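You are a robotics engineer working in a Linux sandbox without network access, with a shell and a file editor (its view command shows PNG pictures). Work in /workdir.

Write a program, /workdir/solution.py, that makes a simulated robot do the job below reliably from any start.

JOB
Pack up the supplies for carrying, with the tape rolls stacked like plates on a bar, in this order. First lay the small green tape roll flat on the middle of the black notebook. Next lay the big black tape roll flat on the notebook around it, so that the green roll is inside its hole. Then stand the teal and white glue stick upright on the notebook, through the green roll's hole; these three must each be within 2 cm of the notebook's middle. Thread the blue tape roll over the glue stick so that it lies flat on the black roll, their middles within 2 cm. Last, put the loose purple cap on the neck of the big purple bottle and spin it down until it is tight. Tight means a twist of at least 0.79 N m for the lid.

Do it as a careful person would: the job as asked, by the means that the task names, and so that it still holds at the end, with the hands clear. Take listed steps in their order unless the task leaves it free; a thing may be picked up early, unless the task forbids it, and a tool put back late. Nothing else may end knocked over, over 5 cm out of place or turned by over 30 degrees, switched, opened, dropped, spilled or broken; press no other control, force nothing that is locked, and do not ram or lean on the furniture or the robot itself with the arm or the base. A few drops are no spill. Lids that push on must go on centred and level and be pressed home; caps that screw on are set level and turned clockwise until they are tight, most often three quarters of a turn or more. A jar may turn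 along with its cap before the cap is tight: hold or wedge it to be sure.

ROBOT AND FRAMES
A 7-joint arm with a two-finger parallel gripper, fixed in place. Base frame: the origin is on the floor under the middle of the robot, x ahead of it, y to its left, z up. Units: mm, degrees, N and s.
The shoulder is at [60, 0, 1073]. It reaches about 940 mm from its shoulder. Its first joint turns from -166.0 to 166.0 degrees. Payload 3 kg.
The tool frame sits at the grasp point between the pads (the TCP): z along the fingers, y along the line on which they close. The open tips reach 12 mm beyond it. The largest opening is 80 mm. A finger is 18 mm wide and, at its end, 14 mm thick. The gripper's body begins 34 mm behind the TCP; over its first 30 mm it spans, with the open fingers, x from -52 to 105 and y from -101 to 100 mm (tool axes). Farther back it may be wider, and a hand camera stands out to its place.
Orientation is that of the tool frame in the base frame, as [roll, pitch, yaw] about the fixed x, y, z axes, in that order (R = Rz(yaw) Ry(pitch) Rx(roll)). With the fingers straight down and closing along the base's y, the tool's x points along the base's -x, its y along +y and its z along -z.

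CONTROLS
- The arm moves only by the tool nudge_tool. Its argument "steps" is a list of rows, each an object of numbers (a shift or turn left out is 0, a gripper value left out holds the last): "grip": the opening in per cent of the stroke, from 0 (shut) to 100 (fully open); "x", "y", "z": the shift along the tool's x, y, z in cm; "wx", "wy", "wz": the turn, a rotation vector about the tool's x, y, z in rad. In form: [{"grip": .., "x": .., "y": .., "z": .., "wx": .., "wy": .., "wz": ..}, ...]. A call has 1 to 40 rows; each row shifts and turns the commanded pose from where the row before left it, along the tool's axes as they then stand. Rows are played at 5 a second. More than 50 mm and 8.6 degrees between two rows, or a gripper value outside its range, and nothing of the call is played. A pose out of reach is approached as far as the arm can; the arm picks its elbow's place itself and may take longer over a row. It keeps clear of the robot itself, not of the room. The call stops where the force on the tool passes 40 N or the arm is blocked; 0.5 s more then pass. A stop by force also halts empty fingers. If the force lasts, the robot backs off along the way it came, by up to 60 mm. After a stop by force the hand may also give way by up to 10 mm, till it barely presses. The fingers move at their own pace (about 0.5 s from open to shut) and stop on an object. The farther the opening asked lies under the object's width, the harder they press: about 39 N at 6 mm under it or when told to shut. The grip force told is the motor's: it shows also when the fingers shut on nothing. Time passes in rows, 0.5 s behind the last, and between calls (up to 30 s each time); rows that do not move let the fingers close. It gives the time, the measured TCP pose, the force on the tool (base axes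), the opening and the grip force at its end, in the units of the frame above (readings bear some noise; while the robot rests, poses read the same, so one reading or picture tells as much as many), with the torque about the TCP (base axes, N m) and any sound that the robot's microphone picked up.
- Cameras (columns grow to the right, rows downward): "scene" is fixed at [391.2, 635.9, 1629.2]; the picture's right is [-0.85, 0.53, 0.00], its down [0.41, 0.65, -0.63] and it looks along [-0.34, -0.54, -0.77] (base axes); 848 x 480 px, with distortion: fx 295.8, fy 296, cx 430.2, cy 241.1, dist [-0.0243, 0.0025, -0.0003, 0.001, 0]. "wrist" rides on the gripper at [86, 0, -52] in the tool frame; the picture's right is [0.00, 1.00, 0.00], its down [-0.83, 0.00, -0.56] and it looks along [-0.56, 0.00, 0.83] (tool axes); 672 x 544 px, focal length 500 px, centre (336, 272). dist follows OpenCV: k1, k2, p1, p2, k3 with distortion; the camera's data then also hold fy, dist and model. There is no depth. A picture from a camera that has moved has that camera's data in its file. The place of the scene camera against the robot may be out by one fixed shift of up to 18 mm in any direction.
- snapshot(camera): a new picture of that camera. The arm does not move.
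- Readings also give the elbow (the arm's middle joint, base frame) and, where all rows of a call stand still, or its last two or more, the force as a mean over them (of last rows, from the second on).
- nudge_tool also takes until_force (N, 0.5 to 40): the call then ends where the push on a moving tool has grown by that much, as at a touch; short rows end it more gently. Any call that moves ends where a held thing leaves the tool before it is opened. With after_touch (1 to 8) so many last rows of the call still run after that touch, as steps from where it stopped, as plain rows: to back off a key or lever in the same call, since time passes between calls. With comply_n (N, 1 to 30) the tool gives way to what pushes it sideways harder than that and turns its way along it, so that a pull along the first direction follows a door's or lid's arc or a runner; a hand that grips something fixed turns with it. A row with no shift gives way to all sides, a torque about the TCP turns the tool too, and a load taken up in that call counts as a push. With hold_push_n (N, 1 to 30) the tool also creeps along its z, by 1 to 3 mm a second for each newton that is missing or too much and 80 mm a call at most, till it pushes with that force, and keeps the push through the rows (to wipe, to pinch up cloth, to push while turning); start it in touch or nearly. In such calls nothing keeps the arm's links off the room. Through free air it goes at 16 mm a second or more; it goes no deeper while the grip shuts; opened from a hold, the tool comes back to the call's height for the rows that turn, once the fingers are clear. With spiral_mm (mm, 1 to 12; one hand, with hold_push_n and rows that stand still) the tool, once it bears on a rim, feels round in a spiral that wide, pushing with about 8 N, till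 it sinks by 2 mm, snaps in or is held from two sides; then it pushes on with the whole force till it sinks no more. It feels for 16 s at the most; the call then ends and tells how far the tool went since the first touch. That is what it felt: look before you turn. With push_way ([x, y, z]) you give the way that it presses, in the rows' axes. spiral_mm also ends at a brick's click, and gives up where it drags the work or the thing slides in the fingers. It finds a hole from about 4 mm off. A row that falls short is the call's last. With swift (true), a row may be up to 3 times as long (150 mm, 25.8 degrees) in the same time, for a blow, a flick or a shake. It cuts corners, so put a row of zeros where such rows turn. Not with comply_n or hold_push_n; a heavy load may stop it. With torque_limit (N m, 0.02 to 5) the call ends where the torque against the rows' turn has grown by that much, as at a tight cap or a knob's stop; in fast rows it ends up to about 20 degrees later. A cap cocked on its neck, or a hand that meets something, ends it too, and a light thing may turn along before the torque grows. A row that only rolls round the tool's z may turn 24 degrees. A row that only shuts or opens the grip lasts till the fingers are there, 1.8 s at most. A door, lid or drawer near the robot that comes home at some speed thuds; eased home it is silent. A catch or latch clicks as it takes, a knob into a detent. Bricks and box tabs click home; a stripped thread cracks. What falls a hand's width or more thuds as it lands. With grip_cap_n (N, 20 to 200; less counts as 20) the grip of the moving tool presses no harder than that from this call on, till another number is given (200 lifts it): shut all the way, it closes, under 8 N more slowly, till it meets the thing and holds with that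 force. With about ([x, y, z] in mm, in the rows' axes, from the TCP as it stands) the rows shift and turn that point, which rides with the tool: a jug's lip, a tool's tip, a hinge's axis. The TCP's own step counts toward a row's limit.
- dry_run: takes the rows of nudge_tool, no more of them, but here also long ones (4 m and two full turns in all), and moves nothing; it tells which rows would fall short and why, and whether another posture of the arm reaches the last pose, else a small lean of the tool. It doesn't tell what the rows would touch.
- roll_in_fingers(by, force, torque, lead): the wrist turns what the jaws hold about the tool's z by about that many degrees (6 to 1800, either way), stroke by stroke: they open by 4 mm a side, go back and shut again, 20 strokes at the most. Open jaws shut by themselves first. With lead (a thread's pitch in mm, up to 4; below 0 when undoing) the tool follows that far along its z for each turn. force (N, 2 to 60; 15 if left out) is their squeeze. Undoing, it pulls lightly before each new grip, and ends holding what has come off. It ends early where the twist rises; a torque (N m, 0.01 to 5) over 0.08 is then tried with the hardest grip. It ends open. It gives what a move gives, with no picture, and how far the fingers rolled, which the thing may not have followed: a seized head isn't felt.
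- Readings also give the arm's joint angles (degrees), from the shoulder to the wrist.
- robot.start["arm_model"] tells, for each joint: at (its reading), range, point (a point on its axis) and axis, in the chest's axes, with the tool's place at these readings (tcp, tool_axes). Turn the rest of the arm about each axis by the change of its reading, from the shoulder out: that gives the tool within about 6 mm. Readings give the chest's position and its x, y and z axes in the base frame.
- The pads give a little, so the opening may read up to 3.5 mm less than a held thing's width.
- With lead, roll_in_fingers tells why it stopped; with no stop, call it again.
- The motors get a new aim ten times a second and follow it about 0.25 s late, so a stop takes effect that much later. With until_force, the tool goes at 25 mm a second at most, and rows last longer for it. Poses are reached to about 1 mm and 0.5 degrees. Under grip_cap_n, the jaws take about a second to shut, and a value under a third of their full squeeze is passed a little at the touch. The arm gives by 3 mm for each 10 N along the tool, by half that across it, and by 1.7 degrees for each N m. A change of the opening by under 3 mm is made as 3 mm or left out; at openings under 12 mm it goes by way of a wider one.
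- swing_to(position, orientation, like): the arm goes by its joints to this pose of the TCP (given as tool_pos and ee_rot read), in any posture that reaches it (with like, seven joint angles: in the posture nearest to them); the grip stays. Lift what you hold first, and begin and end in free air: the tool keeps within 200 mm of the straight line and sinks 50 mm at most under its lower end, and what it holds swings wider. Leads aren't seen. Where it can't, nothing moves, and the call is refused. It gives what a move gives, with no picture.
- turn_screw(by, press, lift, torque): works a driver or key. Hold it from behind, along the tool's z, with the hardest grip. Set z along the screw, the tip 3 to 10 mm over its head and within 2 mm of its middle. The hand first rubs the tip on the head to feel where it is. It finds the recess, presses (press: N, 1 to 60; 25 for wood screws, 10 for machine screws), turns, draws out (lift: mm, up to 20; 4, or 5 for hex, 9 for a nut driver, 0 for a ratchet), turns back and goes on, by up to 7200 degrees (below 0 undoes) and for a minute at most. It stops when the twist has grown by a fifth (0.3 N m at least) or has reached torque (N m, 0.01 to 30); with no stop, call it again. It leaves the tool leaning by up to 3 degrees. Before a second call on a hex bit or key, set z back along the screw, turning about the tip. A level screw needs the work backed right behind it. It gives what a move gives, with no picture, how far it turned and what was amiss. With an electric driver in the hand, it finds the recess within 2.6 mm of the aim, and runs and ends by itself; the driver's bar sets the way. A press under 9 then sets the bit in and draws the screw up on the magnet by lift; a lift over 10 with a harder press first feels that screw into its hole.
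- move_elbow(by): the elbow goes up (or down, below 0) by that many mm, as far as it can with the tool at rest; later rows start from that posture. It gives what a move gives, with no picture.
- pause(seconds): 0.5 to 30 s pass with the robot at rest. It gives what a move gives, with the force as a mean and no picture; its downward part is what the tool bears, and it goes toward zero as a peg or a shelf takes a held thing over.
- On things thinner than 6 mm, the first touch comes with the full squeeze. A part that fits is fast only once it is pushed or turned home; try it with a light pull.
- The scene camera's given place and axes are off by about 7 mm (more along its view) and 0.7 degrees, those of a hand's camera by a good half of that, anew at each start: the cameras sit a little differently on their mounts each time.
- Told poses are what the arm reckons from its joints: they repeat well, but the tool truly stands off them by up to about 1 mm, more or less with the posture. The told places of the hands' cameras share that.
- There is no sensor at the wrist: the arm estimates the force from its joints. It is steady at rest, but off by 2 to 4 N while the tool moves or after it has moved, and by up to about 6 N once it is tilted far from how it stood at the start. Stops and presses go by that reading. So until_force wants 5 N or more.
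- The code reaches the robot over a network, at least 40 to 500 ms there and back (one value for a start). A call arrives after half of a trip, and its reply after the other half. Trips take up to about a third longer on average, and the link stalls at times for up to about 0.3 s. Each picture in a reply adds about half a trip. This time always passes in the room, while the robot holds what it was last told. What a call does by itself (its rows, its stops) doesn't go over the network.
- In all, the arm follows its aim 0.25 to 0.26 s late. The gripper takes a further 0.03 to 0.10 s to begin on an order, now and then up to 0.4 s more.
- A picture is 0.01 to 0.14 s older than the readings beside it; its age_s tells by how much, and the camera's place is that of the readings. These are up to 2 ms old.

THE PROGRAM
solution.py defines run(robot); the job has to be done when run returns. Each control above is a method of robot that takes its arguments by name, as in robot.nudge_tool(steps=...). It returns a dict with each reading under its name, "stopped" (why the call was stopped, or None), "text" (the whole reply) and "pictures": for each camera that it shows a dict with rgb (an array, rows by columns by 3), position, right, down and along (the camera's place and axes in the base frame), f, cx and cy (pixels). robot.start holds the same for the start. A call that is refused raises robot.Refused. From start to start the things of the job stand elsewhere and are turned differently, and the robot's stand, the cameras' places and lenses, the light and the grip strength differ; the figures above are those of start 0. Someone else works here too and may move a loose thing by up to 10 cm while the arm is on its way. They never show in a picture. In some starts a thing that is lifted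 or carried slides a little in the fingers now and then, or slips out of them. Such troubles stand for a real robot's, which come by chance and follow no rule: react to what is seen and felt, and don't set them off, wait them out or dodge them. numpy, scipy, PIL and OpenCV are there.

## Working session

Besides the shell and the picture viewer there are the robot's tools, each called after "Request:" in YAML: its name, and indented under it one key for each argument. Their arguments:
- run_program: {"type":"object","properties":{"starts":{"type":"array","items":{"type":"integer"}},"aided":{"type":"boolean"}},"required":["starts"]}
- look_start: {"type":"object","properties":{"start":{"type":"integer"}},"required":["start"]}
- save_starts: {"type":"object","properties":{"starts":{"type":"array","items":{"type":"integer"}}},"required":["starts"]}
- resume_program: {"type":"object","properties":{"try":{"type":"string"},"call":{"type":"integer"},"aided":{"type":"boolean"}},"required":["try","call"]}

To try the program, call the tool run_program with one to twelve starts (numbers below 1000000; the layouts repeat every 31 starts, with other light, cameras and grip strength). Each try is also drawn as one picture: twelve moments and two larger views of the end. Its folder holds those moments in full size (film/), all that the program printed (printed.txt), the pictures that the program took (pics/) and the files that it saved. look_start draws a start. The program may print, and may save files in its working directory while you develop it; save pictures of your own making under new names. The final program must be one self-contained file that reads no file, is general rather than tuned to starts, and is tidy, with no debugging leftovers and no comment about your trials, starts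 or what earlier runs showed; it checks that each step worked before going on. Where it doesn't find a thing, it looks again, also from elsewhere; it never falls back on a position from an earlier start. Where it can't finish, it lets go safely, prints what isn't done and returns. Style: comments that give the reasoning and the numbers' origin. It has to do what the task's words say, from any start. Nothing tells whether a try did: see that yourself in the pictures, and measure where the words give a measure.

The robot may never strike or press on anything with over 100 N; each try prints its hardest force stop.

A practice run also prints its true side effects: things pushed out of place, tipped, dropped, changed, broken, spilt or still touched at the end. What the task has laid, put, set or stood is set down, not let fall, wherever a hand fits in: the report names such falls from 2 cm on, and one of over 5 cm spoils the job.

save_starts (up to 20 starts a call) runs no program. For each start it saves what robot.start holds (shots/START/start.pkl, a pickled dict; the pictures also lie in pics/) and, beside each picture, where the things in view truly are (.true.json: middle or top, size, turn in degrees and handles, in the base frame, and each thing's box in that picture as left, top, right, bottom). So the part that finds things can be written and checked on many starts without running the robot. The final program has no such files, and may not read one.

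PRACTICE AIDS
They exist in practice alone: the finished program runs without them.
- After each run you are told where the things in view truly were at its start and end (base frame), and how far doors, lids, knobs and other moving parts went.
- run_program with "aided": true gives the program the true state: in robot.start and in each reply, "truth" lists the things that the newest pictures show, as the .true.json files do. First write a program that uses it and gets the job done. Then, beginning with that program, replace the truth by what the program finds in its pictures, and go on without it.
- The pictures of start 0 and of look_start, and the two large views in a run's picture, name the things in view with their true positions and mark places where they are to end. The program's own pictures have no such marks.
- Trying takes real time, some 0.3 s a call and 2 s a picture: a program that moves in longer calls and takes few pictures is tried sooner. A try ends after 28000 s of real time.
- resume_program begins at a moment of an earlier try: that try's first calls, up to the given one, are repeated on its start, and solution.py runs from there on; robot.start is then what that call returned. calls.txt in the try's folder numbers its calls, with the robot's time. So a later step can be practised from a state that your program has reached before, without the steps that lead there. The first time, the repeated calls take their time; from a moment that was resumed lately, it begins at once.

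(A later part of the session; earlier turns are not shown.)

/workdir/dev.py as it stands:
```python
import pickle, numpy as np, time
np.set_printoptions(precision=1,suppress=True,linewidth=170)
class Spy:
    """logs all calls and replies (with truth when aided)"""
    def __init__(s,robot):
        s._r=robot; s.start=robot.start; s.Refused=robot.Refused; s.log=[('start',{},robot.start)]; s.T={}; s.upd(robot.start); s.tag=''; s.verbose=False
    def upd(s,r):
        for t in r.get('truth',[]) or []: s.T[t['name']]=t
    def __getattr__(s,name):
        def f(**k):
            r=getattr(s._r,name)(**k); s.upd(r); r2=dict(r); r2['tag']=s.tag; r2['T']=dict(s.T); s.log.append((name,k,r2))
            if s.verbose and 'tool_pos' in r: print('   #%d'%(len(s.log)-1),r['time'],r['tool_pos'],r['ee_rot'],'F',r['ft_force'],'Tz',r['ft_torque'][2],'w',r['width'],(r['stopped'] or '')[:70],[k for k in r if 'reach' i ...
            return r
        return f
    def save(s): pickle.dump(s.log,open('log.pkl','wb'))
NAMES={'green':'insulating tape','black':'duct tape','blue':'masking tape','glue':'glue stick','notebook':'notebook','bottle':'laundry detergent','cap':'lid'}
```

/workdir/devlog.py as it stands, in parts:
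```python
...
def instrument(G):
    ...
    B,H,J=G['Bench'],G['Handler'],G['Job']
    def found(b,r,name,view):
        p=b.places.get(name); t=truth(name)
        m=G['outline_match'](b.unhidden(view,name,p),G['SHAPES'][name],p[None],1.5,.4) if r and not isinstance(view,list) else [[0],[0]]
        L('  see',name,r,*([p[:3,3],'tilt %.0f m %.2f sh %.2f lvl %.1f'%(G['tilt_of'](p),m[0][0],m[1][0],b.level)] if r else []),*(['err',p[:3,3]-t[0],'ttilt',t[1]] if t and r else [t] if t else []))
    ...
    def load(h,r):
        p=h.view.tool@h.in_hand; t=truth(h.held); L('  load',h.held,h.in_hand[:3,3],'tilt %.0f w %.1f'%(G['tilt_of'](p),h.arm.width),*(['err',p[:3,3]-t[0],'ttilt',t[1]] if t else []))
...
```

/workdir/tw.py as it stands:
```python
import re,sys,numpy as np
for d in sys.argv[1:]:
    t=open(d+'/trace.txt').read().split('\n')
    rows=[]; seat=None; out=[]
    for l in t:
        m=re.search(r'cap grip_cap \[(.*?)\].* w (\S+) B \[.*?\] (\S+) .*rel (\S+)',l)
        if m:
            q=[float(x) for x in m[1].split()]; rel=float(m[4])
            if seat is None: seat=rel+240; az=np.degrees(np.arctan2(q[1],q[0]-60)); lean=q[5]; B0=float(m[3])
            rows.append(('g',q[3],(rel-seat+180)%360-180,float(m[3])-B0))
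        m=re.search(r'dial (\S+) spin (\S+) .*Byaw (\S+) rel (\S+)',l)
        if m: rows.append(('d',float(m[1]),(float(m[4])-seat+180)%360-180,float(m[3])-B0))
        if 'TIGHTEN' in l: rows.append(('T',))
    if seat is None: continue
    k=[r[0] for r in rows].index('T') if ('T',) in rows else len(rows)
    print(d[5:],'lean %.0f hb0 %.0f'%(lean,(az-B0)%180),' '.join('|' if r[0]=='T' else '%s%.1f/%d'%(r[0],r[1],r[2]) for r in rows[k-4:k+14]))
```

```bash
cd /workdir && sed -n 12,80p runs/053_start29/trace.txt | cut -c1-190; echo; grep -A200 "TAKE cap" runs/053_start28/trace.txt | cut -c1-190 | head -70
```

```text
  25   30.3   see cap True [209.5 539.2 929.6] tilt 0 m 0.00 sh 0.00 lvl 909.6 err [-2.5  2.2 -0.4] ttilt 0
  25   30.3 survey [ 4.7  0.4 -2.3] 909.6089316636419
  25   30.3 TAKE green
  25   30.3 grasp green [335.6 335.2 924.6   9.4   0.  -12. ] gap 24
  28   57.3 travel [ 335.6  335.2 1034.6    9.4    0.   -12. ] elbow 59
  30   58.3   see green True [337.4 336.4 919.8] tilt 0 m 0.97 sh 1.00 lvl 910.3 err [-0.6  1.4  0.8] ttilt 0
  32   60.3   see green True [337.8 336.  920. ] tilt 0 m 0.97 sh 1.00 lvl 910.5 err [-0.2  1.   1. ] ttilt 0
  36   67.6 TROUBLE in take stopped in row 4: the held thing left the tool; the commanded pose is now the measured one
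  36   67.6 RECOVER
  37   69.3 HUNT green
  39   72.8 travel [ 273.8  258.9 1140.4    0.     0.     0. ] elbow 73
  40   72.8   see green True [348.4 330.7 920.2] tilt 0 m 0.94 sh 1.00 lvl 910.7 err [-1.6  0.7  1.2] ttilt 0
  40   72.8 TAKE green
  40   72.8 grasp green [348.4 330.7 925.7  23.1  -0.  -12. ] gap 22
  42   77.0 travel [ 348.4  330.7 1035.7   23.1   -0.   -12. ] elbow 27
  44   78.0   see green True [349.1 331.2 920.3] tilt 0 m 0.96 sh 1.00 lvl 910.8 err [-0.9  1.2  1.3] ttilt 0
  46   80.0   see green True [349.6 330.8 920.4] tilt 0 m 0.96 sh 1.00 lvl 910.9 err [-0.4  0.8  1.4] ttilt 0
  48   83.5 TROUBLE in take the fingers met something on the way to the green tape roll
  48   83.5 RECOVER
  50   86.2 HUNT green
  52   89.9 travel [ 284.   255.9 1140.8    0.     0.     0. ] elbow 18
  53   89.9   see green True [348.5 330.8 920.3] tilt 0 m 0.94 sh 1.00 lvl 910.8 err [-1.5  0.8  1.3] ttilt 0
  53   89.9 TAKE green
  53   89.9 grasp green [348.5 330.8 925.8  23.1  -0.  -12. ] gap 22
  55   93.6 travel [ 348.5  330.8 1035.8   23.1   -0.   -12. ] elbow -4
  57   94.5   see green True [349.1 331.2 920.4] tilt 0 m 0.96 sh 1.00 lvl 910.9 err [-0.9  1.2  1.4] ttilt 0
  59   96.5   see green True [349.4 330.9 920.4] tilt 0 m 0.96 sh 1.00 lvl 910.9 err [-0.6  0.9  1.4] ttilt 0
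  61  100.0 TROUBLE in take the fingers met something on the way to the green tape roll
  61  100.0 RECOVER
  63  102.8 HUNT green
  64  105.0 travel [ 283.9  256.  1140.8    0.     0.     0. ] elbow 24
  65  105.0   see green True [348.7 330.7 920.7] tilt 0 m 0.94 sh 1.00 lvl 911.2 err [-1.3  0.7  1.7] ttilt 0
  65  105.0 TAKE green
  65  105.0 grasp green [348.7 330.7 926.2  23.1  -0.  -12. ] gap 22
  67  108.8 travel [ 348.7  330.7 1036.2   23.1   -0.   -12. ] elbow -0
  69  109.7   see green True [349.4 331.  920.6] tilt 0 m 0.96 sh 1.00 lvl 911.1 err [-0.6  1.   1.6] ttilt 0
  71  111.8   see green True [349.6 330.8 920.5] tilt 0 m 0.96 sh 1.00 lvl 911.0 err [-0.4  0.8  1.5] ttilt 0
  73  115.2 TROUBLE in take the fingers met something on the way to the green tape roll
  73  115.2 RECOVER
  75  118.0 HUNT green
  76  120.2 travel [ 284.1  256.  1140.9    0.     0.     0. ] elbow 29
  77  120.2   see green True [348.2 330.7 920.5] tilt 0 m 0.94 sh 1.00 lvl 911.0 err [-1.8  0.7  1.5] ttilt 0
  77  120.2 TAKE green
  77  120.2 grasp green [348.2 330.7 926.   23.1  -0.  -12. ] gap 22
  79  123.9 travel [ 348.2  330.7 1036.    23.1   -0.   -12. ] elbow 2
  81  124.8   see green True [349.4 331.1 920.5] tilt 0 m 0.96 sh 1.00 lvl 911.0 err [-0.6  1.1  1.5] ttilt 0
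  83  126.9   see green True [349.6 330.7 920.4] tilt 0 m 0.96 sh 1.00 lvl 910.9 err [-0.4  0.7  1.4] ttilt 0
  85  130.3 TROUBLE in take the fingers met something on the way to the green tape roll
  85  130.3 RECOVER
  87  133.1 HUNT green
  88  135.2 travel [ 284.   255.9 1140.8    0.     0.     0. ] elbow 33
  89  135.2   see green True [348.5 330.9 920.4] tilt 0 m 0.94 sh 1.00 lvl 910.9 err [-1.5  0.9  1.4] ttilt 0
  89  135.2 TAKE green
  89  135.2 grasp green [348.5 330.9 925.9  23.1  -0.  -12. ] gap 22
  91  139.0 travel [ 348.5  330.9 1035.9   23.1   -0.   -12. ] elbow 5
  93  140.0   see green True [349.3 330.9 920.5] tilt 0 m 0.96 sh 1.00 lvl 911.0 err [-0.7  0.9  1.5] ttilt 0
  95  142.0   see green True [349.6 330.8 920.4] tilt 0 m 0.96 sh 1.00 lvl 910.9 err [-0.4  0.8  1.4] ttilt 0
  97  145.5 TROUBLE in take the fingers met something on the way to the green tape roll
  97  145.5 RECOVER

 126  215.5 TAKE cap
 126  215.5 grasp cap [170.2 576.  925.8 -31.2   0.    0. ] gap 12
 128  222.7 travel [ 170.2  576.  1033.7  -31.2    0.     0. ] elbow -23
 130  223.7   see cap True [176.2 573.3 928.7] tilt 0 m 0.93 sh 1.00 lvl 908.7 err [-0.8  0.3 -1.3] ttilt 0
 132  225.7   see cap True [176.9 573.9 928.7] tilt 0 m 0.95 sh 1.00 lvl 908.7 err [-0.1  0.9 -1.3] ttilt 0
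 137  233.1   load cap [0.4 0.  2.3] tilt 0 w 56.4 err [ 0.8  0.8 -1.8] ttilt 0
 138  236.0 TROUBLE in travel stopped in row 7: the held thing left the tool; the commanded pose is now the measured one
 138  236.0 RECOVER
 139  237.8 HUNT cap
 140  239.9 travel [ 159.1  476.3 1149.1    0.     0.     0. ] elbow 36
 141  239.9   see cap True [105.4 699.6 928.7] tilt 0 m 0.90 sh 1.00 lvl 908.7 err [-2.6  1.6 -1.3] ttilt 180
 141  239.9 TAKE cap
 141  239.9 grasp cap [109.6 697.5 943.   10.1   0.  -30. ] gap 5
 144  250.5 travel [ 109.6  697.5 1046.    10.1    0.   -30. ] elbow -47
 146  251.5   see cap True [107.5 702.  928.7] tilt 180 m 0.72 sh 0.70 lvl 908.7 err [-0.5  4.  -1.3] ttilt 180
 148  253.5   see cap True [107.3 701.8 928.7] tilt 180 m 0.83 sh 1.00 lvl 908.7 err [-0.7  3.8 -1.3] ttilt 180
 153  260.9   load cap [ 5.   0.  14.4] tilt 180 w 56.7 err [ 0.   4.9 -1.5] ttilt 180
 154  262.9 PUT_BACK
 155  268.2 travel [169.4 586.9 994.5  40.6  -0.   60.1] elbow 32
 157  273.5 touch -2.3 z 938.2 [-0.4, -0.3, 1.8]
 157  273.5 LET_GO
 159  276.6 HUNT black
 160  283.8 travel [ 380.8  252.2 1166.3    0.     0.     0. ] elbow -7
 161  283.8   see black False (array([459., 313., 947.]), 0)
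 162  289.0 travel [ 520.5  235.4 1166.3  101.1    0.     0. ] elbow -14
 163  289.0   see black False (array([459., 313., 947.]), 0)
 164  294.2 travel [ 546.7  360.6 1166.3  171.6    0.     0. ] elbow 8
 165  294.2   see black False (array([459., 313., 947.]), 0)
 167  305.9 travel [ 384.9  380.  1166.3  -91.3    0.     0. ] elbow -4
 168  305.9   see black False (array([459., 313., 947.]), 0)
 169  310.9 travel [ 313.4  296.4 1380.     0.     0.     0. ] elbow -34
 197  349.8 sweep 14 elbow -2 [89.5, 4.9, 5.9, 73.4, -0.6, 103.6, 0.4]
```

```bash
cd /workdir && sed -i 's/def found(b,r,name,view):/def found(b,r,name,view,*a):/' devlog.py; sed -i 's/rows\[k-4:k+14\]/rows[k-2:k+90]/' tw.py; python3 tw.py runs/053_start3[28] | sed 's/g-\?[0-9.]*\//g/g'; cat > tc.py <<'EOF'
import pickle,sys,numpy as np
L=pickle.load(open(sys.argv[1]+'/log.pkl','rb'))
for i in range(int(sys.argv[2]),int(sys.argv[3])):
    n,k,r=L[i]
    if 'tool_pos' not in r: continue
    T=r['T']; b=T.get('laundry detergent'); l=T.get('lid')
    print(i,r['time'],n,len(k.get('steps',[])),'swift' if k.get('swift') else '',r['tool_pos'],r['ee_rot'],r['ft_force'],r['ft_torque'][2],'w',r['width'],r['gripper_force'],*([b['centre'][:2],b['yaw'],(b['yaw']-l['yaw'])%360] if b and l else []),(r['stopped'] or '')[:90])
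EOF
grep -n TIGHTEN runs/053_start38/trace.txt | head -4
```

```text
053_start32 lean -0 hb0 114 g8 d13.0/11 | g11 d4.2/16 d7.5/13 | g13 d8.2/15 d10.0/12 | g13 d9.5/13 d6.0/16 | g17 d10.5/16 d9.5/18 g19 d13.8/18 | g18 d10.2/18 d11.0/19 | g19 d10.5/19 d11.5/20 | g19 d10.2/20 d11.5/20 | g20 d10.8/20 d12.2/21 g20 d13.8/20 | g20 d10.8/20 d12.5/20 | g20 d10.5/20 d12.8/21 | g21 d10.5/20 d12.8/21 | g20 d10.5/21 d12.8/21 g21 d13.8/21 | g21 d10.5/20 d12.8/21 | g21 d10.2/21 d12.5/21 | g21 d10.5/20 d12.5/21 | g21 d10.5/21 d12.5/21 g21 d14.2/21 | g21 d10.5/21 d12.8/21 | g21 d10.0/21 d12.2/21 | g21 d10.2/21 d12.0/21 | g21 d10.5/21 d12.0/21
053_start38 lean -0 hb0 16 g8 d12.2/11 | g11 d4.2/17 d7.8/12 | g13 d7.2/16 d8.5/14 | g14 d9.5/14 d6.5/18 | g18 d10.0/18 d10.0/19 g18 d14.0/19 | g19 d10.5/19 d11.2/20 | g19 d10.0/19 d12.0/20 | g20 d10.2/20 d12.2/21 | g20 d10.5/20 d12.8/20 g21 d14.2/20 | g21 d10.2/20 d12.2/21 | g21 d10.0/21 d11.5/21 | g21 d10.5/21 d12.8/22 | g21 d10.8/22 d12.5/22 g21 d14.2/22 | g21 d10.0/22 d11.8/21 | g22 d10.5/22 d12.0/22 | g22 d10.5/21 d12.0/22 | g22 d10.8/21 d12.0/22 g22 d14.5/22 | g22 d10.2/22 d11.8/23 | g22 d10.2/22 d12.0/22 | g22 d10.2/22 d11.5/23 | g22 d10.5/23 d12.0/22
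114: 229  328.2 TIGHTEN
118: 270  382.7 TIGHTEN
122: 307  429.7 TIGHTEN
126: 342  484.4 TIGHTEN
```

```bash
cd /workdir && python3 tc.py runs/053_start29 32 50; python3 - <<'EOF'
import pickle,numpy as np
from PIL import Image
L=pickle.load(open('/workdir/runs/053_start29/log.pkl','rb'))
ims=[L[i][2]['pictures']['wrist']['rgb'] for i in (32,40,46,59)]
Image.fromarray(np.vstack([np.hstack(ims[:2]),np.hstack(ims[2:4])])).save('/workdir/v/c29.png')
EOF
```

```text
33 61.7 nudge_tool 1  [339.9, 334.1, 954.8] [-179.9, 12.0, -120.3] [1.5, 1.9, -0.2] 0.04 w 80.2 0.0 [417.0, 461.0] -125.0 190.0 
34 64.2 nudge_tool 7  [340.0, 335.1, 924.6] [-179.9, 12.0, -120.3] [0.4, 2.0, 0.1] -0.03 w 80.2 0.0 [417.0, 461.0] -125.0 190.0 stopped in row 7: the force on the tool passed its limit at 40 N (the readings are from af
35 65.9 nudge_tool 1  [340.1, 335.2, 924.5] [-179.9, 12.0, -120.3] [0.3, 1.9, 0.2] -0.03 w 61.6 29.8 [417.0, 461.0] -125.0 190.0 
36 67.6 nudge_tool 4  [337.4, 336.0, 956.1] [-179.9, 12.1, -119.8] [0.0, 0.2, -2.3] -0.11 w 0.0 22.3 [417.0, 461.0] -125.0 190.0 stopped in row 4: the held thing left the tool; the commanded pose is now the measured one
37 69.3 nudge_tool 5  [336.8, 336.2, 1026.0] [-179.9, 12.1, -119.7] [1.0, 0.7, -2.3] -0.1 w 0.0 21.7 [417.0, 461.0] -125.0 190.0 
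38 71.5 nudge_tool 6  [273.4, 258.4, 1140.5] [-180.0, 0.3, -129.7] [1.5, 2.0, -0.7] -0.06 w 0.0 21.7 [417.0, 461.0] -125.0 190.0 
39 72.8 move_elbow 0  [273.4, 258.6, 1140.2] [-180.0, 0.1, -129.7] [0.2, 2.4, -2.0] 0.03 w 0.0 21.4 [417.0, 461.0] -125.0 190.0 
41 74.8 nudge_tool 1  [273.4, 258.6, 1140.2] [-180.0, 0.1, -129.7] [0.3, 2.3, -2.4] 0.02 w 79.4 0.2 [417.0, 461.0] -125.0 190.0 
42 77.0 nudge_tool 6  [347.9, 330.5, 1035.3] [179.9, 11.9, -107.9] [-1.5, 0.7, -0.8] -0.11 w 79.4 0.2 [417.0, 461.0] -125.0 190.0 
43 78.0 nudge_tool 1  [347.8, 330.5, 1035.5] [180.0, 12.0, -108.0] [-1.6, 0.6, -0.9] -0.1 w 79.4 0.1 [417.0, 461.0] -125.0 190.0 
45 80.0 nudge_tool 4  [348.2, 331.8, 956.9] [180.0, 12.0, -108.0] [0.6, 2.3, 0.1] -0.1 w 79.4 0.1 [417.0, 461.0] -125.0 190.0 
47 81.4 nudge_tool 1  [349.0, 330.8, 957.2] [-180.0, 12.0, -108.1] [0.2, 2.3, 0.0] -0.15 w 79.4 0.0 [417.0, 461.0] -125.0 190.0 
48 83.5 nudge_tool 7  [350.0, 330.8, 937.1] [-179.8, 12.0, -108.1] [-0.1, 0.8, 0.7] -0.11 w 79.4 0.1 [417.0, 461.0] -125.0 190.0 stopped in row 7: the force on the tool changed by as much as was asked; the commanded pos
49 84.5 nudge_tool 1  [349.0, 331.6, 937.2] [-180.0, 12.0, -108.1] [1.5, 1.8, -0.9] -0.05 w 79.4 0.1 [417.0, 461.0] -125.0 190.0 
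```

View /workdir/v/c29.png

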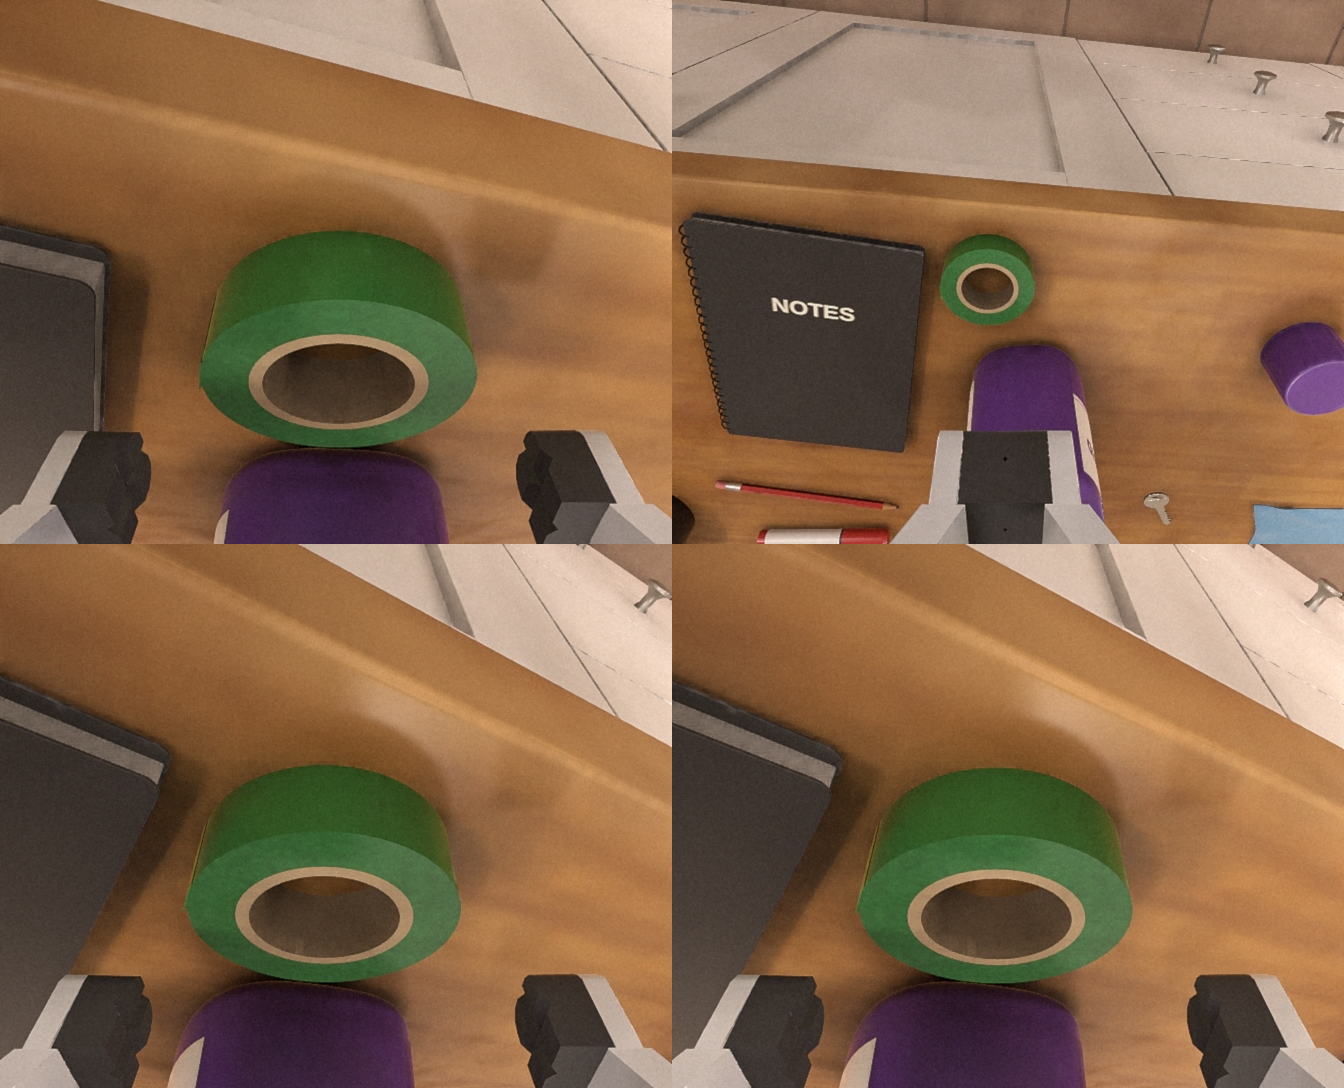

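```bash
cd /workdir && python3 tc.py runs/053_start38 230 345 | cut -c1-215
```

```text
230 329.1 nudge_tool 1  [360.7, 544.2, 1167.9] [-180.0, 0.2, -130.0] [0.7, 0.2, -1.0] -0.18 w 80.0 0.1 [362.0, 544.0] 45.0 263.0 
231 330.7 nudge_tool 4  [360.5, 544.0, 1162.4] [180.0, 0.3, -129.9] [0.8, 0.5, 1.8] 0.12 w 80.0 0.0 [362.0, 544.0] 45.0 263.0 
232 332.0 nudge_tool 3  [360.6, 544.1, 1162.3] [-180.0, 0.5, -129.9] [0.6, -0.4, 10.5] 0.13 w 80.0 0.1 [362.0, 544.0] 45.0 263.0 
233 333.0 nudge_tool 1  [360.6, 544.1, 1162.3] [-180.0, 0.5, -129.9] [0.5, -0.5, 10.6] 0.13 w 80.0 0.1 [362.0, 544.0] 45.0 263.0 
234 334.6 nudge_tool 1  [360.8, 543.9, 1162.3] [179.9, 0.4, -129.9] [0.2, -1.2, 12.0] 0.19 w 57.5 33.5 [362.0, 544.0] 45.0 263.0 
235 336.1 nudge_tool 4  [360.8, 544.0, 1162.3] [179.9, 0.5, -130.0] [0.0, -3.8, 23.9] 0.19 w 57.5 33.9 [362.0, 544.0] 45.0 263.0 
236 337.4 nudge_tool 3  [360.8, 544.0, 1162.3] [179.9, 0.6, -130.0] [2.3, -2.9, 31.2] 0.19 w 57.5 34.3 [362.0, 544.0] 45.0 263.0 
237 338.4 nudge_tool 1  [360.8, 544.0, 1162.2] [179.9, 0.6, -130.0] [2.5, -2.2, 32.1] 0.18 w 57.5 33.7 [362.0, 544.0] 45.0 263.0 
238 339.7 nudge_tool 3  [359.4, 544.4, 1162.2] [179.9, 0.7, -146.5] [0.9, 0.3, 33.7] 0.77 w 57.5 33.9 [360.0, 544.0] 34.0 269.0 
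240 341.2 nudge_tool 39 swift [359.2, 544.6, 1162.3] [179.9, 0.8, -136.4] [-1.0, 0.1, 4.1] -0.12 w 57.5 34.1 [360.0, 545.0] 43.0 267.0 stopped in row 2: the force on the tool passed its limit at 40 N (the readings a
241 342.5 nudge_tool 3  [360.9, 545.6, 1162.2] [180.0, 0.6, -147.5] [0.8, 2.5, 4.2] 0.03 w 57.5 34.0 [362.0, 545.0] 32.0 267.0 
242 344.1 nudge_tool 4  [360.8, 545.7, 1162.2] [179.9, 0.5, -147.6] [0.5, -0.3, 15.8] 0.09 w 57.5 34.4 [362.0, 545.0] 32.0 268.0 
243 345.6 nudge_tool 4  [360.8, 545.6, 1162.2] [179.9, 0.5, -147.7] [0.3, 1.9, 28.3] -0.02 w 57.5 33.9 [362.0, 545.0] 32.0 268.0 
244 346.6 nudge_tool 1  [360.8, 545.6, 1162.2] [179.9, 0.6, -147.7] [0.7, 2.1, 30.9] -0.01 w 57.5 33.8 [362.0, 545.0] 32.0 268.0 
245 348.0 nudge_tool 39 swift [360.9, 545.3, 1162.2] [179.9, 0.6, -143.2] [-0.4, 0.0, 2.8] 0.12 w 57.5 34.1 [362.0, 545.0] 37.0 268.0 stopped in row 4: the force on the tool passed its limit at 40 N (the readings ar
246 348.9 nudge_tool 1  [360.6, 546.1, 1162.1] [-180.0, 0.5, -147.5] [0.5, 1.9, 3.1] 0.07 w 57.5 33.5 [361.0, 546.0] 33.0 268.0 
247 350.5 nudge_tool 4  [360.6, 546.0, 1162.1] [-180.0, 0.5, -147.6] [0.8, 3.5, 14.7] 0.03 w 57.5 34.0 [361.0, 546.0] 33.0 268.0 
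248 352.0 nudge_tool 4  [360.6, 546.0, 1162.1] [179.9, 0.6, -147.6] [0.8, 3.0, 26.9] 0.04 w 57.5 33.9 [361.0, 546.0] 33.0 268.0 
249 353.1 nudge_tool 2  [360.6, 546.0, 1162.1] [179.9, 0.6, -147.6] [0.8, 2.9, 30.2] 0.02 w 57.5 34.1 [361.0, 546.0] 33.0 268.0 
250 354.3 nudge_tool 39 swift [361.1, 545.1, 1162.1] [180.0, 0.6, -135.9] [-1.0, 0.2, 3.4] -0.01 w 57.5 33.5 [362.0, 545.0] 43.0 267.0 stopped in row 2: the force on the tool passed its limit at 40 N (the readings a
251 355.6 nudge_tool 3  [362.4, 545.1, 1162.4] [180.0, 0.5, -147.6] [2.1, 2.7, 2.6] 0.11 w 57.5 33.7 [363.0, 545.0] 31.0 266.0 
252 357.1 nudge_tool 4  [362.3, 545.2, 1162.4] [179.9, 0.5, -147.7] [2.3, 0.2, 15.3] 0.04 w 57.5 34.1 [363.0, 545.0] 31.0 266.0 
253 358.7 nudge_tool 4  [362.3, 545.2, 1162.4] [179.9, 0.6, -147.8] [2.2, -0.1, 27.4] 0.0 w 57.5 33.5 [363.0, 545.0] 31.0 266.0 
254 359.6 nudge_tool 1  [362.4, 545.2, 1162.4] [179.8, 0.6, -147.8] [2.0, -0.7, 29.2] -0.03 w 57.5 34.3 [363.0, 545.0] 31.0 266.0 
255 360.7 nudge_tool 39 swift [361.7, 545.9, 1162.4] [179.9, 0.6, -140.6] [-0.4, 0.4, 3.1] 0.0 w 57.5 34.4 [362.0, 546.0] 37.0 265.0 stopped in row 2: the force on the tool passed its limit at 40 N (the readings are
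256 361.8 nudge_tool 2  [362.3, 544.7, 1162.4] [179.9, 0.5, -147.6] [0.8, 2.0, 3.9] 0.16 w 57.5 33.4 [363.0, 545.0] 30.0 265.0 
257 363.4 nudge_tool 4  [362.2, 544.8, 1162.3] [179.9, 0.5, -147.7] [1.0, -0.5, 15.9] 0.18 w 57.5 33.6 [363.0, 545.0] 30.0 265.0 
258 364.9 nudge_tool 4  [362.2, 544.8, 1162.3] [179.9, 0.5, -147.7] [1.2, -0.6, 26.1] 0.2 w 57.5 33.9 [363.0, 545.0] 30.0 265.0 
259 365.8 nudge_tool 1  [362.2, 544.8, 1162.3] [179.8, 0.6, -147.7] [1.2, -0.9, 27.8] 0.16 w 57.5 34.2 [363.0, 545.0] 30.0 265.0 
260 369.4 nudge_tool 39 swift [360.4, 545.6, 1162.0] [179.9, 0.6, -138.2] [0.1, 1.0, 2.7] -0.07 w 57.5 33.5 [361.0, 545.0] 39.0 265.0 stopped in row 14: the force on the tool passed its limit at 40 N (the readings a
261 370.5 nudge_tool 2  [360.6, 545.7, 1162.1] [-180.0, 0.5, -147.7] [0.6, 1.4, 4.4] -0.06 w 57.5 34.0 [361.0, 545.0] 30.0 265.0 
262 372.0 nudge_tool 4  [360.5, 545.6, 1162.0] [-180.0, 0.4, -147.7] [1.0, 3.3, 16.3] -0.09 w 57.5 33.8 [361.0, 545.0] 30.0 265.0 
263 373.4 nudge_tool 3  [360.5, 545.6, 1162.0] [-180.0, 0.5, -147.7] [0.8, 2.6, 25.1] -0.09 w 57.5 34.1 [361.0, 545.0] 30.0 265.0 
264 374.3 nudge_tool 1  [360.5, 545.6, 1162.0] [-180.0, 0.5, -147.7] [0.9, 2.5, 28.6] -0.09 w 57.5 34.0 [361.0, 545.0] 30.0 265.0 
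265 377.4 nudge_tool 39 swift [360.7, 545.0, 1162.2] [-180.0, 0.6, -129.7] [-0.5, 2.2, 2.6] -0.03 w 57.5 34.2 [361.0, 545.0] 47.0 264.0 stopped in row 12: the force on the tool passed its limit at 40 N (the readings
266 378.9 nudge_tool 4  [361.8, 544.3, 1162.3] [-180.0, 0.4, -147.8] [1.5, 3.0, 1.0] -0.05 w 57.5 34.0 [363.0, 544.0] 29.0 264.0 
268 380.6 nudge_tool 3  [360.8, 544.7, 1162.3] [-180.0, 0.3, -132.5] [2.7, 1.2, 0.4] -0.18 w 57.5 33.6 [362.0, 544.0] 44.0 264.0 
269 381.8 nudge_tool 1  [361.1, 545.2, 1162.4] [179.9, 0.1, -132.1] [0.8, 0.7, 2.4] 0.06 w 80.0 0.0 [362.0, 544.0] 45.0 265.0 
270 382.7 nudge_tool 1  [361.3, 545.2, 1167.7] [179.9, 0.0, -132.1] [1.3, 2.0, 0.3] -0.15 w 80.0 0.1 [362.0, 544.0] 45.0 265.0 
271 383.6 nudge_tool 1  [361.4, 545.1, 1167.7] [179.8, 0.0, -130.0] [1.7, 2.4, -0.2] -0.1 w 80.0 0.0 [362.0, 544.0] 45.0 265.0 
272 385.2 nudge_tool 4  [361.2, 545.3, 1162.7] [179.9, 0.0, -130.1] [1.0, 2.3, 2.4] 0.12 w 80.0 0.0 [362.0, 544.0] 45.0 265.0 
273 386.5 nudge_tool 3  [361.3, 545.4, 1162.5] [179.9, 0.3, -130.1] [1.2, 1.8, 10.2] 0.11 w 80.0 0.2 [362.0, 544.0] 45.0 265.0 
274 387.4 nudge_tool 1  [361.3, 545.4, 1162.5] [179.9, 0.3, -130.1] [3.3, 3.6, 11.9] 0.13 w 80.0 0.0 [362.0, 544.0] 45.0 265.0 
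275 389.1 nudge_tool 1  [361.3, 545.3, 1162.5] [179.9, 0.3, -130.0] [0.7, 1.3, 11.9] -0.04 w 57.5 33.8 [362.0, 544.0] 45.0 265.0 
276 390.6 nudge_tool 4  [361.3, 545.4, 1162.4] [179.9, 0.4, -130.0] [1.2, 1.8, 23.7] 0.01 w 57.5 34.2 [362.0, 544.0] 45.0 265.0 
277 391.5 nudge_tool 1  [361.3, 545.4, 1162.4] [179.9, 0.5, -130.0] [2.5, 2.2, 28.2] 0.0 w 57.5 33.6 [362.0, 544.0] 45.0 265.0 
278 392.9 nudge_tool 3  [360.7, 544.9, 1162.4] [179.9, 0.5, -146.9] [-0.7, -2.3, 27.1] 0.51 w 57.5 34.6 [361.0, 544.0] 31.0 268.0 
280 395.2 nudge_tool 39 swift [360.8, 545.8, 1162.4] [179.9, 0.7, -137.5] [1.0, 1.2, 2.6] -0.1 w 57.5 34.3 [361.0, 545.0] 40.0 267.0 stopped in row 6: the force on the tool passed its limit at 40 N (the readings are
281 396.4 nudge_tool 2  [361.2, 545.3, 1162.4] [179.9, 0.6, -147.8] [0.4, 2.0, 1.9] 0.17 w 57.5 34.0 [361.0, 545.0] 30.0 268.0 
282 397.9 nudge_tool 4  [361.1, 545.3, 1162.4] [179.9, 0.5, -147.9] [0.2, 1.0, 13.3] 0.08 w 57.5 34.3 [361.0, 545.0] 30.0 268.0 
283 399.4 nudge_tool 4  [361.1, 545.3, 1162.4] [179.9, 0.6, -147.9] [0.3, 0.6, 25.6] 0.09 w 57.5 34.3 [361.0, 545.0] 30.0 268.0 
284 400.8 nudge_tool 39 swift [360.9, 544.9, 1162.4] [180.0, 0.6, -141.0] [0.6, 1.4, 1.6] 0.0 w 57.5 34.3 [361.0, 544.0] 37.0 268.0 stopped in row 4: the force on the tool passed its limit at 40 N (the readings are 
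285 402.0 nudge_tool 2  [360.9, 545.5, 1162.4] [-180.0, 0.6, -147.7] [-0.3, 1.7, 3.2] 0.09 w 57.5 33.7 [361.0, 545.0] 30.0 268.0 
286 403.5 nudge_tool 4  [360.8, 545.5, 1162.4] [179.9, 0.5, -147.8] [-0.3, 1.0, 15.4] 0.07 w 57.5 34.2 [361.0, 545.0] 30.0 268.0 
287 404.8 nudge_tool 3  [360.8, 545.5, 1162.4] [179.9, 0.6, -147.8] [-0.2, 1.0, 22.2] 0.06 w 57.5 33.8 [361.0, 545.0] 30.0 268.0 
288 405.8 nudge_tool 1  [360.8, 545.5, 1162.4] [179.9, 0.6, -147.8] [-0.1, 0.8, 25.8] 0.06 w 57.5 34.5 [361.0, 545.0] 30.0 268.0 
289 406.9 nudge_tool 39 swift [360.8, 545.3, 1162.4] [179.9, 0.5, -141.7] [-0.9, 0.9, 1.7] -0.06 w 57.5 33.8 [361.0, 545.0] 36.0 268.0 stopped in row 2: the force on the tool passed its limit at 40 N (the readings a
290 408.0 nudge_tool 2  [361.5, 545.2, 1162.4] [180.0, 0.5, -147.5] [0.6, 2.9, 3.6] 0.17 w 57.5 33.9 [362.0, 544.0] 30.0 267.0 
291 409.5 nudge_tool 4  [361.5, 545.1, 1162.4] [179.9, 0.5, -147.6] [3.1, 3.7, 15.3] 0.1 w 57.5 33.9 [362.0, 544.0] 30.0 267.0 
292 410.9 nudge_tool 3  [361.5, 545.1, 1162.4] [179.9, 0.5, -147.6] [3.1, 3.3, 22.5] 0.1 w 57.5 34.2 [362.0, 544.0] 30.0 267.0 
293 411.8 nudge_tool 1  [361.5, 545.1, 1162.4] [179.9, 0.5, -147.6] [3.2, 3.3, 24.3] 0.09 w 57.5 34.0 [362.0, 544.0] 30.0 267.0 
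294 413.0 nudge_tool 39 swift [361.8, 545.3, 1162.2] [180.0, 0.5, -134.0] [1.3, 2.9, 1.8] 0.12 w 57.5 33.7 [362.0, 545.0] 42.0 266.0 stopped in row 2: the force on the tool passed its limit at 40 N (the readings are
295 414.3 nudge_tool 3  [361.0, 545.0, 1162.1] [-180.0, 0.4, -147.6] [1.3, 0.8, 1.2] -0.09 w 57.5 34.0 [361.0, 544.0] 28.0 265.0 
296 415.8 nudge_tool 4  [361.0, 545.0, 1162.1] [179.9, 0.4, -147.6] [0.8, -0.1, 12.5] -0.09 w 57.5 34.0 [361.0, 544.0] 28.0 265.0 
297 417.1 nudge_tool 3  [361.0, 545.0, 1162.1] [179.9, 0.5, -147.6] [0.9, -0.5, 23.0] -0.08 w 57.5 34.3 [361.0, 544.0] 28.0 265.0 
298 418.9 nudge_tool 39 swift [361.1, 544.4, 1162.0] [-180.0, 0.5, -135.8] [1.0, 1.6, 0.9] -0.06 w 57.5 33.9 [361.0, 544.0] 40.0 266.0 stopped in row 5: the force on the tool passed its limit at 40 N (the readings a
299 420.2 nudge_tool 3  [361.0, 544.4, 1162.1] [-180.0, 0.4, -147.8] [2.1, 1.5, 1.8] 0.12 w 57.5 34.0 [361.0, 544.0] 29.0 267.0 
300 421.8 nudge_tool 4  [361.0, 544.4, 1162.0] [179.9, 0.4, -147.8] [1.7, 0.8, 13.4] 0.06 w 57.5 33.9 [361.0, 544.0] 29.0 267.0 
301 423.1 nudge_tool 3  [360.9, 544.4, 1162.0] [179.9, 0.4, -147.8] [1.8, 0.5, 22.1] 0.06 w 57.5 33.8 [361.0, 544.0] 29.0 267.0 
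302 424.8 nudge_tool 39 swift [360.7, 545.6, 1162.2] [179.9, 0.5, -140.0] [-1.6, -2.1, 0.4] -0.09 w 57.5 34.0 [361.0, 545.0] 36.0 266.0 stopped in row 5: the force on the tool passed its limit at 40 N (the readings 
303 425.9 nudge_tool 2  [361.5, 544.9, 1162.4] [179.9, 0.5, -147.8] [1.9, 3.7, -0.3] -0.03 w 57.5 34.5 [362.0, 544.0] 28.0 266.0 
305 427.7 nudge_tool 3  [361.1, 545.1, 1162.3] [180.0, 0.4, -131.5] [-0.3, 3.5, 0.2] -0.2 w 57.5 34.1 [361.0, 545.0] 45.0 266.0 
306 428.8 nudge_tool 1  [361.2, 544.9, 1162.4] [180.0, 0.4, -131.5] [0.1, 1.3, 0.3] -0.14 w 80.0 0.1 [361.0, 545.0] 45.0 266.0 
307 429.7 nudge_tool 1  [361.0, 545.2, 1167.6] [179.9, 0.4, -131.5] [0.3, 2.0, -0.4] -0.1 w 80.0 0.0 [361.0, 545.0] 45.0 266.0 
308 430.7 nudge_tool 1  [360.5, 544.8, 1167.6] [180.0, 0.4, -129.9] [0.1, 1.9, -0.1] -0.13 w 80.0 0.0 [361.0, 545.0] 45.0 266.0 
309 432.2 nudge_tool 4  [360.9, 544.7, 1162.4] [180.0, 0.4, -130.0] [0.2, 1.2, 1.7] -0.11 w 80.0 0.1 [361.0, 545.0] 45.0 266.0 
310 433.6 nudge_tool 3  [360.9, 544.8, 1162.3] [-180.0, 0.6, -130.0] [0.3, 0.9, 9.5] -0.11 w 80.0 0.1 [361.0, 545.0] 45.0 266.0 
311 434.5 nudge_tool 1  [360.9, 544.9, 1162.3] [-180.0, 0.7, -130.0] [0.1, 0.3, 12.8] -0.11 w 80.0 0.1 [361.0, 545.0] 45.0 266.0 
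312 436.1 nudge_tool 1  [360.7, 545.0, 1162.3] [-180.0, 0.4, -130.0] [0.3, 1.1, 12.5] -0.09 w 57.5 34.0 [361.0, 545.0] 45.0 266.0 
313 437.5 nudge_tool 3  [360.7, 545.0, 1162.2] [-180.0, 0.5, -130.0] [0.4, 0.6, 19.5] -0.09 w 57.5 33.8 [361.0, 545.0] 45.0 266.0 
314 438.4 nudge_tool 1  [360.7, 545.0, 1162.2] [-180.0, 0.5, -130.0] [0.5, 0.7, 21.3] -0.07 w 57.5 33.7 [361.0, 545.0] 45.0 266.0 
315 439.7 nudge_tool 3  [360.9, 544.7, 1162.2] [-180.0, 0.5, -146.8] [0.3, 0.8, 21.7] 0.3 w 57.5 34.2 [361.0, 544.0] 28.0 266.0 
317 441.4 nudge_tool 39 swift [360.4, 545.5, 1162.2] [180.0, 0.6, -138.2] [0.9, 0.2, 3.1] -0.05 w 57.5 34.1 [361.0, 545.0] 38.0 267.0 stopped in row 3: the force on the tool passed its limit at 40 N (the readings ar
318 442.6 nudge_tool 2  [362.2, 545.0, 1162.3] [-180.0, 0.5, -147.7] [3.3, 2.6, 3.9] 0.15 w 57.5 34.1 [363.0, 545.0] 28.0 267.0 
319 444.1 nudge_tool 4  [362.1, 544.9, 1162.3] [179.9, 0.5, -147.7] [3.3, 3.3, 15.7] 0.1 w 57.5 34.7 [363.0, 545.0] 28.0 267.0 
320 445.2 nudge_tool 2  [362.1, 544.9, 1162.3] [179.9, 0.5, -147.7] [3.2, 3.0, 19.5] 0.09 w 57.5 34.0 [363.0, 545.0] 28.0 267.0 
321 447.6 nudge_tool 39 swift [361.7, 544.9, 1162.3] [-180.0, 0.6, -134.2] [-0.6, -0.5, 1.7] 0.05 w 57.5 34.2 [362.0, 544.0] 41.0 267.0 stopped in row 8: the force on the tool passed its limit at 40 N (the readings 
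322 448.9 nudge_tool 3  [361.4, 544.9, 1162.2] [180.0, 0.5, -147.3] [1.3, 2.5, 1.2] 0.08 w 57.5 34.0 [362.0, 545.0] 28.0 267.0 
323 450.5 nudge_tool 4  [361.3, 545.0, 1162.2] [179.9, 0.5, -147.5] [0.8, 0.9, 14.6] 0.0 w 57.5 34.5 [362.0, 545.0] 28.0 267.0 
324 451.6 nudge_tool 2  [361.3, 545.0, 1162.2] [179.9, 0.5, -147.5] [0.9, 0.8, 18.1] 0.0 w 57.5 34.0 [362.0, 545.0] 28.0 267.0 
325 454.2 nudge_tool 39 swift [361.4, 545.3, 1162.2] [180.0, 0.7, -135.4] [-0.2, 2.0, 1.1] -0.07 w 57.5 33.9 [362.0, 545.0] 41.0 268.0 stopped in row 9: the force on the tool passed its limit at 40 N (the readings a
326 455.5 nudge_tool 3  [360.7, 545.0, 1162.1] [180.0, 0.5, -147.8] [-0.5, 0.8, 0.9] 0.09 w 57.5 34.0 [361.0, 545.0] 29.0 268.0 
327 457.1 nudge_tool 4  [360.7, 545.0, 1162.1] [179.9, 0.5, -147.8] [-0.7, 0.1, 13.0] 0.01 w 57.5 34.3 [361.0, 545.0] 29.0 268.0 
328 458.2 nudge_tool 2  [360.7, 545.0, 1162.1] [179.9, 0.5, -147.8] [-0.7, -0.1, 18.4] 0.0 w 57.5 34.3 [361.0, 545.0] 29.0 268.0 
329 462.4 nudge_tool 39 swift [361.2, 545.1, 1162.1] [180.0, 0.7, -137.0] [-2.6, -0.9, 1.8] -0.03 w 57.5 34.5 [362.0, 545.0] 41.0 269.0 stopped in row 17: the force on the tool passed its limit at 40 N (the readings
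330 463.6 nudge_tool 2  [361.4, 544.9, 1162.3] [-180.0, 0.6, -147.6] [-0.9, 1.8, 0.7] -0.01 w 57.5 33.6 [362.0, 545.0] 30.0 269.0 
331 465.1 nudge_tool 4  [361.3, 544.9, 1162.3] [179.9, 0.6, -147.6] [-0.8, 1.0, 12.5] -0.03 w 57.5 33.5 [362.0, 545.0] 30.0 269.0 
332 466.2 nudge_tool 2  [361.3, 544.9, 1162.3] [179.9, 0.6, -147.6] [-0.7, 0.8, 17.8] -0.02 w 57.5 34.3 [362.0, 545.0] 30.0 269.0 
333 469.2 nudge_tool 39 swift [361.0, 545.2, 1162.3] [180.0, 0.7, -139.8] [0.0, 1.2, 2.3] -0.15 w 57.5 34.1 [362.0, 545.0] 38.0 269.0 stopped in row 11: the force on the tool passed its limit at 40 N (the readings a
334 470.5 nudge_tool 2  [361.6, 545.1, 1162.3] [180.0, 0.6, -147.7] [2.5, 1.3, 0.9] 0.37 w 57.5 34.5 [362.0, 545.0] 30.0 269.0 
335 472.1 nudge_tool 4  [361.5, 544.8, 1162.3] [179.9, 0.5, -147.8] [1.6, 0.1, 12.3] 0.13 w 57.5 33.9 [362.0, 544.0] 30.0 269.0 
336 473.0 nudge_tool 1  [361.5, 544.8, 1162.3] [179.9, 0.5, -147.8] [1.7, 0.1, 15.8] 0.14 w 57.5 34.1 [362.0, 544.0] 30.0 269.0 
337 479.3 nudge_tool 39 swift [361.0, 545.6, 1162.2] [180.0, 0.7, -133.0] [1.4, 1.3, 1.1] -0.21 w 57.5 34.5 [362.0, 545.0] 45.0 270.0 stopped in row 27: the force on the tool passed its limit at 40 N (the readings a
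338 480.6 nudge_tool 3  [361.3, 544.5, 1162.1] [179.9, 0.6, -147.4] [1.5, 2.2, -0.4] 0.02 w 57.5 34.8 [362.0, 544.0] 31.0 270.0 
340 482.3 nudge_tool 3  [361.0, 544.9, 1162.1] [179.9, 0.4, -133.6] [2.1, 0.5, 1.2] -0.09 w 57.5 34.2 [362.0, 545.0] 45.0 270.0 
341 483.4 nudge_tool 1  [360.7, 545.0, 1162.4] [179.9, 0.4, -133.6] [0.0, 1.6, 1.6] -0.11 w 80.0 0.1 [362.0, 545.0] 45.0 270.0 
342 484.4 nudge_tool 1  [360.9, 545.1, 1167.5] [179.9, 0.4, -133.6] [-0.1, 1.3, 1.0] -0.18 w 80.0 0.1 [362.0, 545.0] 45.0 270.0 
343 485.3 nudge_tool 1  [360.7, 545.1, 1167.3] [179.9, 0.3, -129.9] [-0.7, 1.3, -0.1] -0.14 w 80.0 0.0 [362.0, 545.0] 45.0 270.0 
344 486.8 nudge_tool 4  [360.6, 544.9, 1162.6] [179.9, 0.4, -129.9] [-0.2, 1.8, 1.5] -0.03 w 80.0 0.2 [362.0, 545.0] 45.0 270.0 
```

```bash
cd /workdir && cat > ts.py <<'EOF'
import pickle,sys,numpy as np,os
np.set_printoptions(precision=1,suppress=True,linewidth=200)
for d in sys.argv[1:]:
    if not os.path.exists(d+'/log.pkl'): continue
    L=pickle.load(open(d+'/log.pkl','rb'))
    sw=[i for i,(n,k,r) in enumerate(L) if k.get('swift')]
    if not sw: continue
    i=sw[0]; r=[L[j][2] for j in range(i-4,i) if 'tool_pos' in L[j][2]][-1]; b=r['T']['laundry detergent']
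    yaw=r['ee_rot'][2]; x=np.array([np.cos(np.radians(yaw)),np.sin(np.radians(yaw))]); off=np.array(b['centre'][:2])-r['tool_pos'][:2]
    print(d[5:],''.join('!' if L[j][2]['stopped'] else '.' for j in sw[:24]).ljust(24),'grip %.0f w %.1f'%(r['gripper_force'],r['width']),'hb %3.0f'%((yaw-b['yaw'])%180),'off',np.array([off@x,x[0]*off[1]-x[1]*off[0]]),np.array(r['joint angles']),'r %.0f'%np.hypot(b['centre'][0]-60,b['centre'][1]),r['ft_force'])
EOF
python3 ts.py runs/042* runs/045* runs/052* runs/053*
```

```text
042_start36 !!..........             grip 38 w 56.6 hb  19 off [-0.3 -0.4] [57.3 32.7  2.6 58.8 -1.6 87.7  7.4] r 717 [-0.3, -0.3, 32.8]
042_start50 !!................       grip 41 w 56.8 hb 115 off [-1.7 -0.7] [74.3 34.   4.  59.4 -4.1 74.3  8.3] r 764 [3.3, -3.3, 34.2]
042_start56 ............             grip 31 w 57.2 hb 128 off [ 1.1 -0.1] [63.2 31.3  9.1 61.3 -4.9 86.9  9.1] r 710 [1.1, -2.2, 34.0]
042_start58 ..........!.....!...!... grip 42 w 57.4 hb  97 off [1.2 1.1] [53.  30.3  0.9 62.7 -0.6 86.1  6.1] r 708 [1.8, 3.8, 32.3]
045_start10 ......!....!             grip 42 w 56.0 hb  83 off [1.9 0.1] [42.  13.3 14.3 88.4 -3.3 77.9  3.7] r 632 [-2.3, -3.4, 32.5]
045_start11 ............             grip 43 w 56.4 hb  98 off [1.9 0.4] [51.4 18.2 19.5 82.1 -6.3 80.  10.5] r 653 [0.0, -1.5, 33.2]
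045_start14 ............             grip 38 w 56.1 hb  27 off [ 0.7 -0.3] [47.9 14.6 20.5 87.1 -5.3 78.5 10.2] r 637 [0.6, -0.1, 33.4]
045_start15 !...........             grip 36 w 57.5 hb 116 off [1.2 0.7] [ 41.6  20.6  30.6  80.6 -10.6  81.   13.2] r 658 [-0.7, -4.4, 32.3]
045_start16 !....................... grip 38 w 56.5 hb 120 off [ 0.5 -0. ] [56.9 27.2 10.9 67.9 -5.  84.7  9.4] r 695 [-0.8, -3.9, 33.7]
045_start18 .!......!...             grip 42 w 57.2 hb 106 off [-0.8  0.2] [49.8 26.6 22.1 70.4 -9.9 84.2 11.8] r 690 [-1.3, -2.1, 32.8]
045_start9 ........!...             grip 36 w 56.9 hb  34 off [ 0.  -0.4] [60.8  5.5 18.2 98.7 -1.7 75.5  8.3] r 593 [1.5, -1.7, 33.8]
052_start20 !...........             grip 40 w 56.3 hb   8 off [1.  0.3] [ 37.6  22.1  21.1  76.7  -7.9  82.3 -58.9] r 670 [-3.1, -2.6, 33.0]
052_start21 ............             grip 33 w 57.4 hb   1 off [1.9 0.5] [ 35.2   5.3  21.3  99.   -1.8  75.8 -72.3] r 590 [1.8, -1.0, 32.8]
052_start22 ............             grip 32 w 56.6 hb   3 off [0.3 0.5] [ 47.5  -4.1  17.7 109.9   1.2  73.6  27.7] r 541 [-0.6, -1.4, 32.1]
052_start23 ............             grip 42 w 56.8 hb   6 off [-0.3 -0.6] [ 49.2  26.2  26.6  71.7 -11.4  84.3 -59. ] r 683 [-0.5, -0.1, 32.0]
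052_start47 !!...................... grip 33 w 57.5 hb   5 off [ 1.8 -0. ] [ 48.   28.9  24.1  67.3 -11.3  85.6 -67.8] r 696 [2.7, 2.3, 32.5]
053_start25 !!..........             grip 44 w 56.7 hb   6 off [0.3 0.7] [ 55.6  32.6  21.2  60.8 -11.1  87.9 -46. ] r 711 [1.1, 4.7, 33.1]
053_start26 !!!!!................... grip 37 w 57.1 hb  14 off [ 1.5 -0. ] [ 52.6  -3.4  14.6 109.1   0.5  73.6  33.8] r 544 [-0.3, -1.8, 31.8]
053_start27 ............             grip 36 w 56.6 hb   4 off [ 1.3 -0.4] [ 34.7  32.3  29.2  63.1 -15.   87.8 -76.4] r 703 [2.8, -0.9, 32.0]
053_start30 ............             grip 41 w 56.3 hb   4 off [1.4 0. ] [48.4 25.4 21.4 72.1 -9.3 83.7 31.4] r 682 [-0.4, -3.7, 33.2]
053_start31 ......!....!             grip 37 w 56.3 hb   5 off [ 1.4 -0.4] [  43.1    9.8   21.3   93.4   -3.6   77.3 -101.8] r 613 [0.2, -2.5, 31.8]
053_start32 !!!!!!!!!!!!!!!!!!...... grip 37 w 57.3 hb 175 off [-0.9 -0.7] [ 41.7  16.2  25.4  85.5  -7.1  79.5 -45.6] r 642 [-1.8, -3.6, 32.2]
053_start33 !!!...!!!............... grip 32 w 57.4 hb   4 off [ 0.9 -0.1] [ 41.   -2.5  19.9 108.    0.9  73.7  -0.9] r 550 [-1.4, -0.3, 31.7]
053_start34 ..................       grip 42 w 56.5 hb   5 off [1.4 0.4] [ 43.6  23.4  33.8  77.4 -12.8  82.6 -67.9] r 667 [-2.1, -5.3, 32.2]
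053_start38 !!!!!!!!!!!!!!!!!!...... grip 34 w 57.5 hb 180 off [-0.3  0.7] [45.3 11.1 17.7 91.6 -3.7 77.2 30. ] r 621 [0.9, 0.3, 33.7]
053_start39 !...........             grip 39 w 56.9 hb   1 off [1.5 0. ] [ 60.3  27.   26.5  70.7 -11.5  84.3 -36. ] r 687 [2.8, 4.5, 32.6]
```

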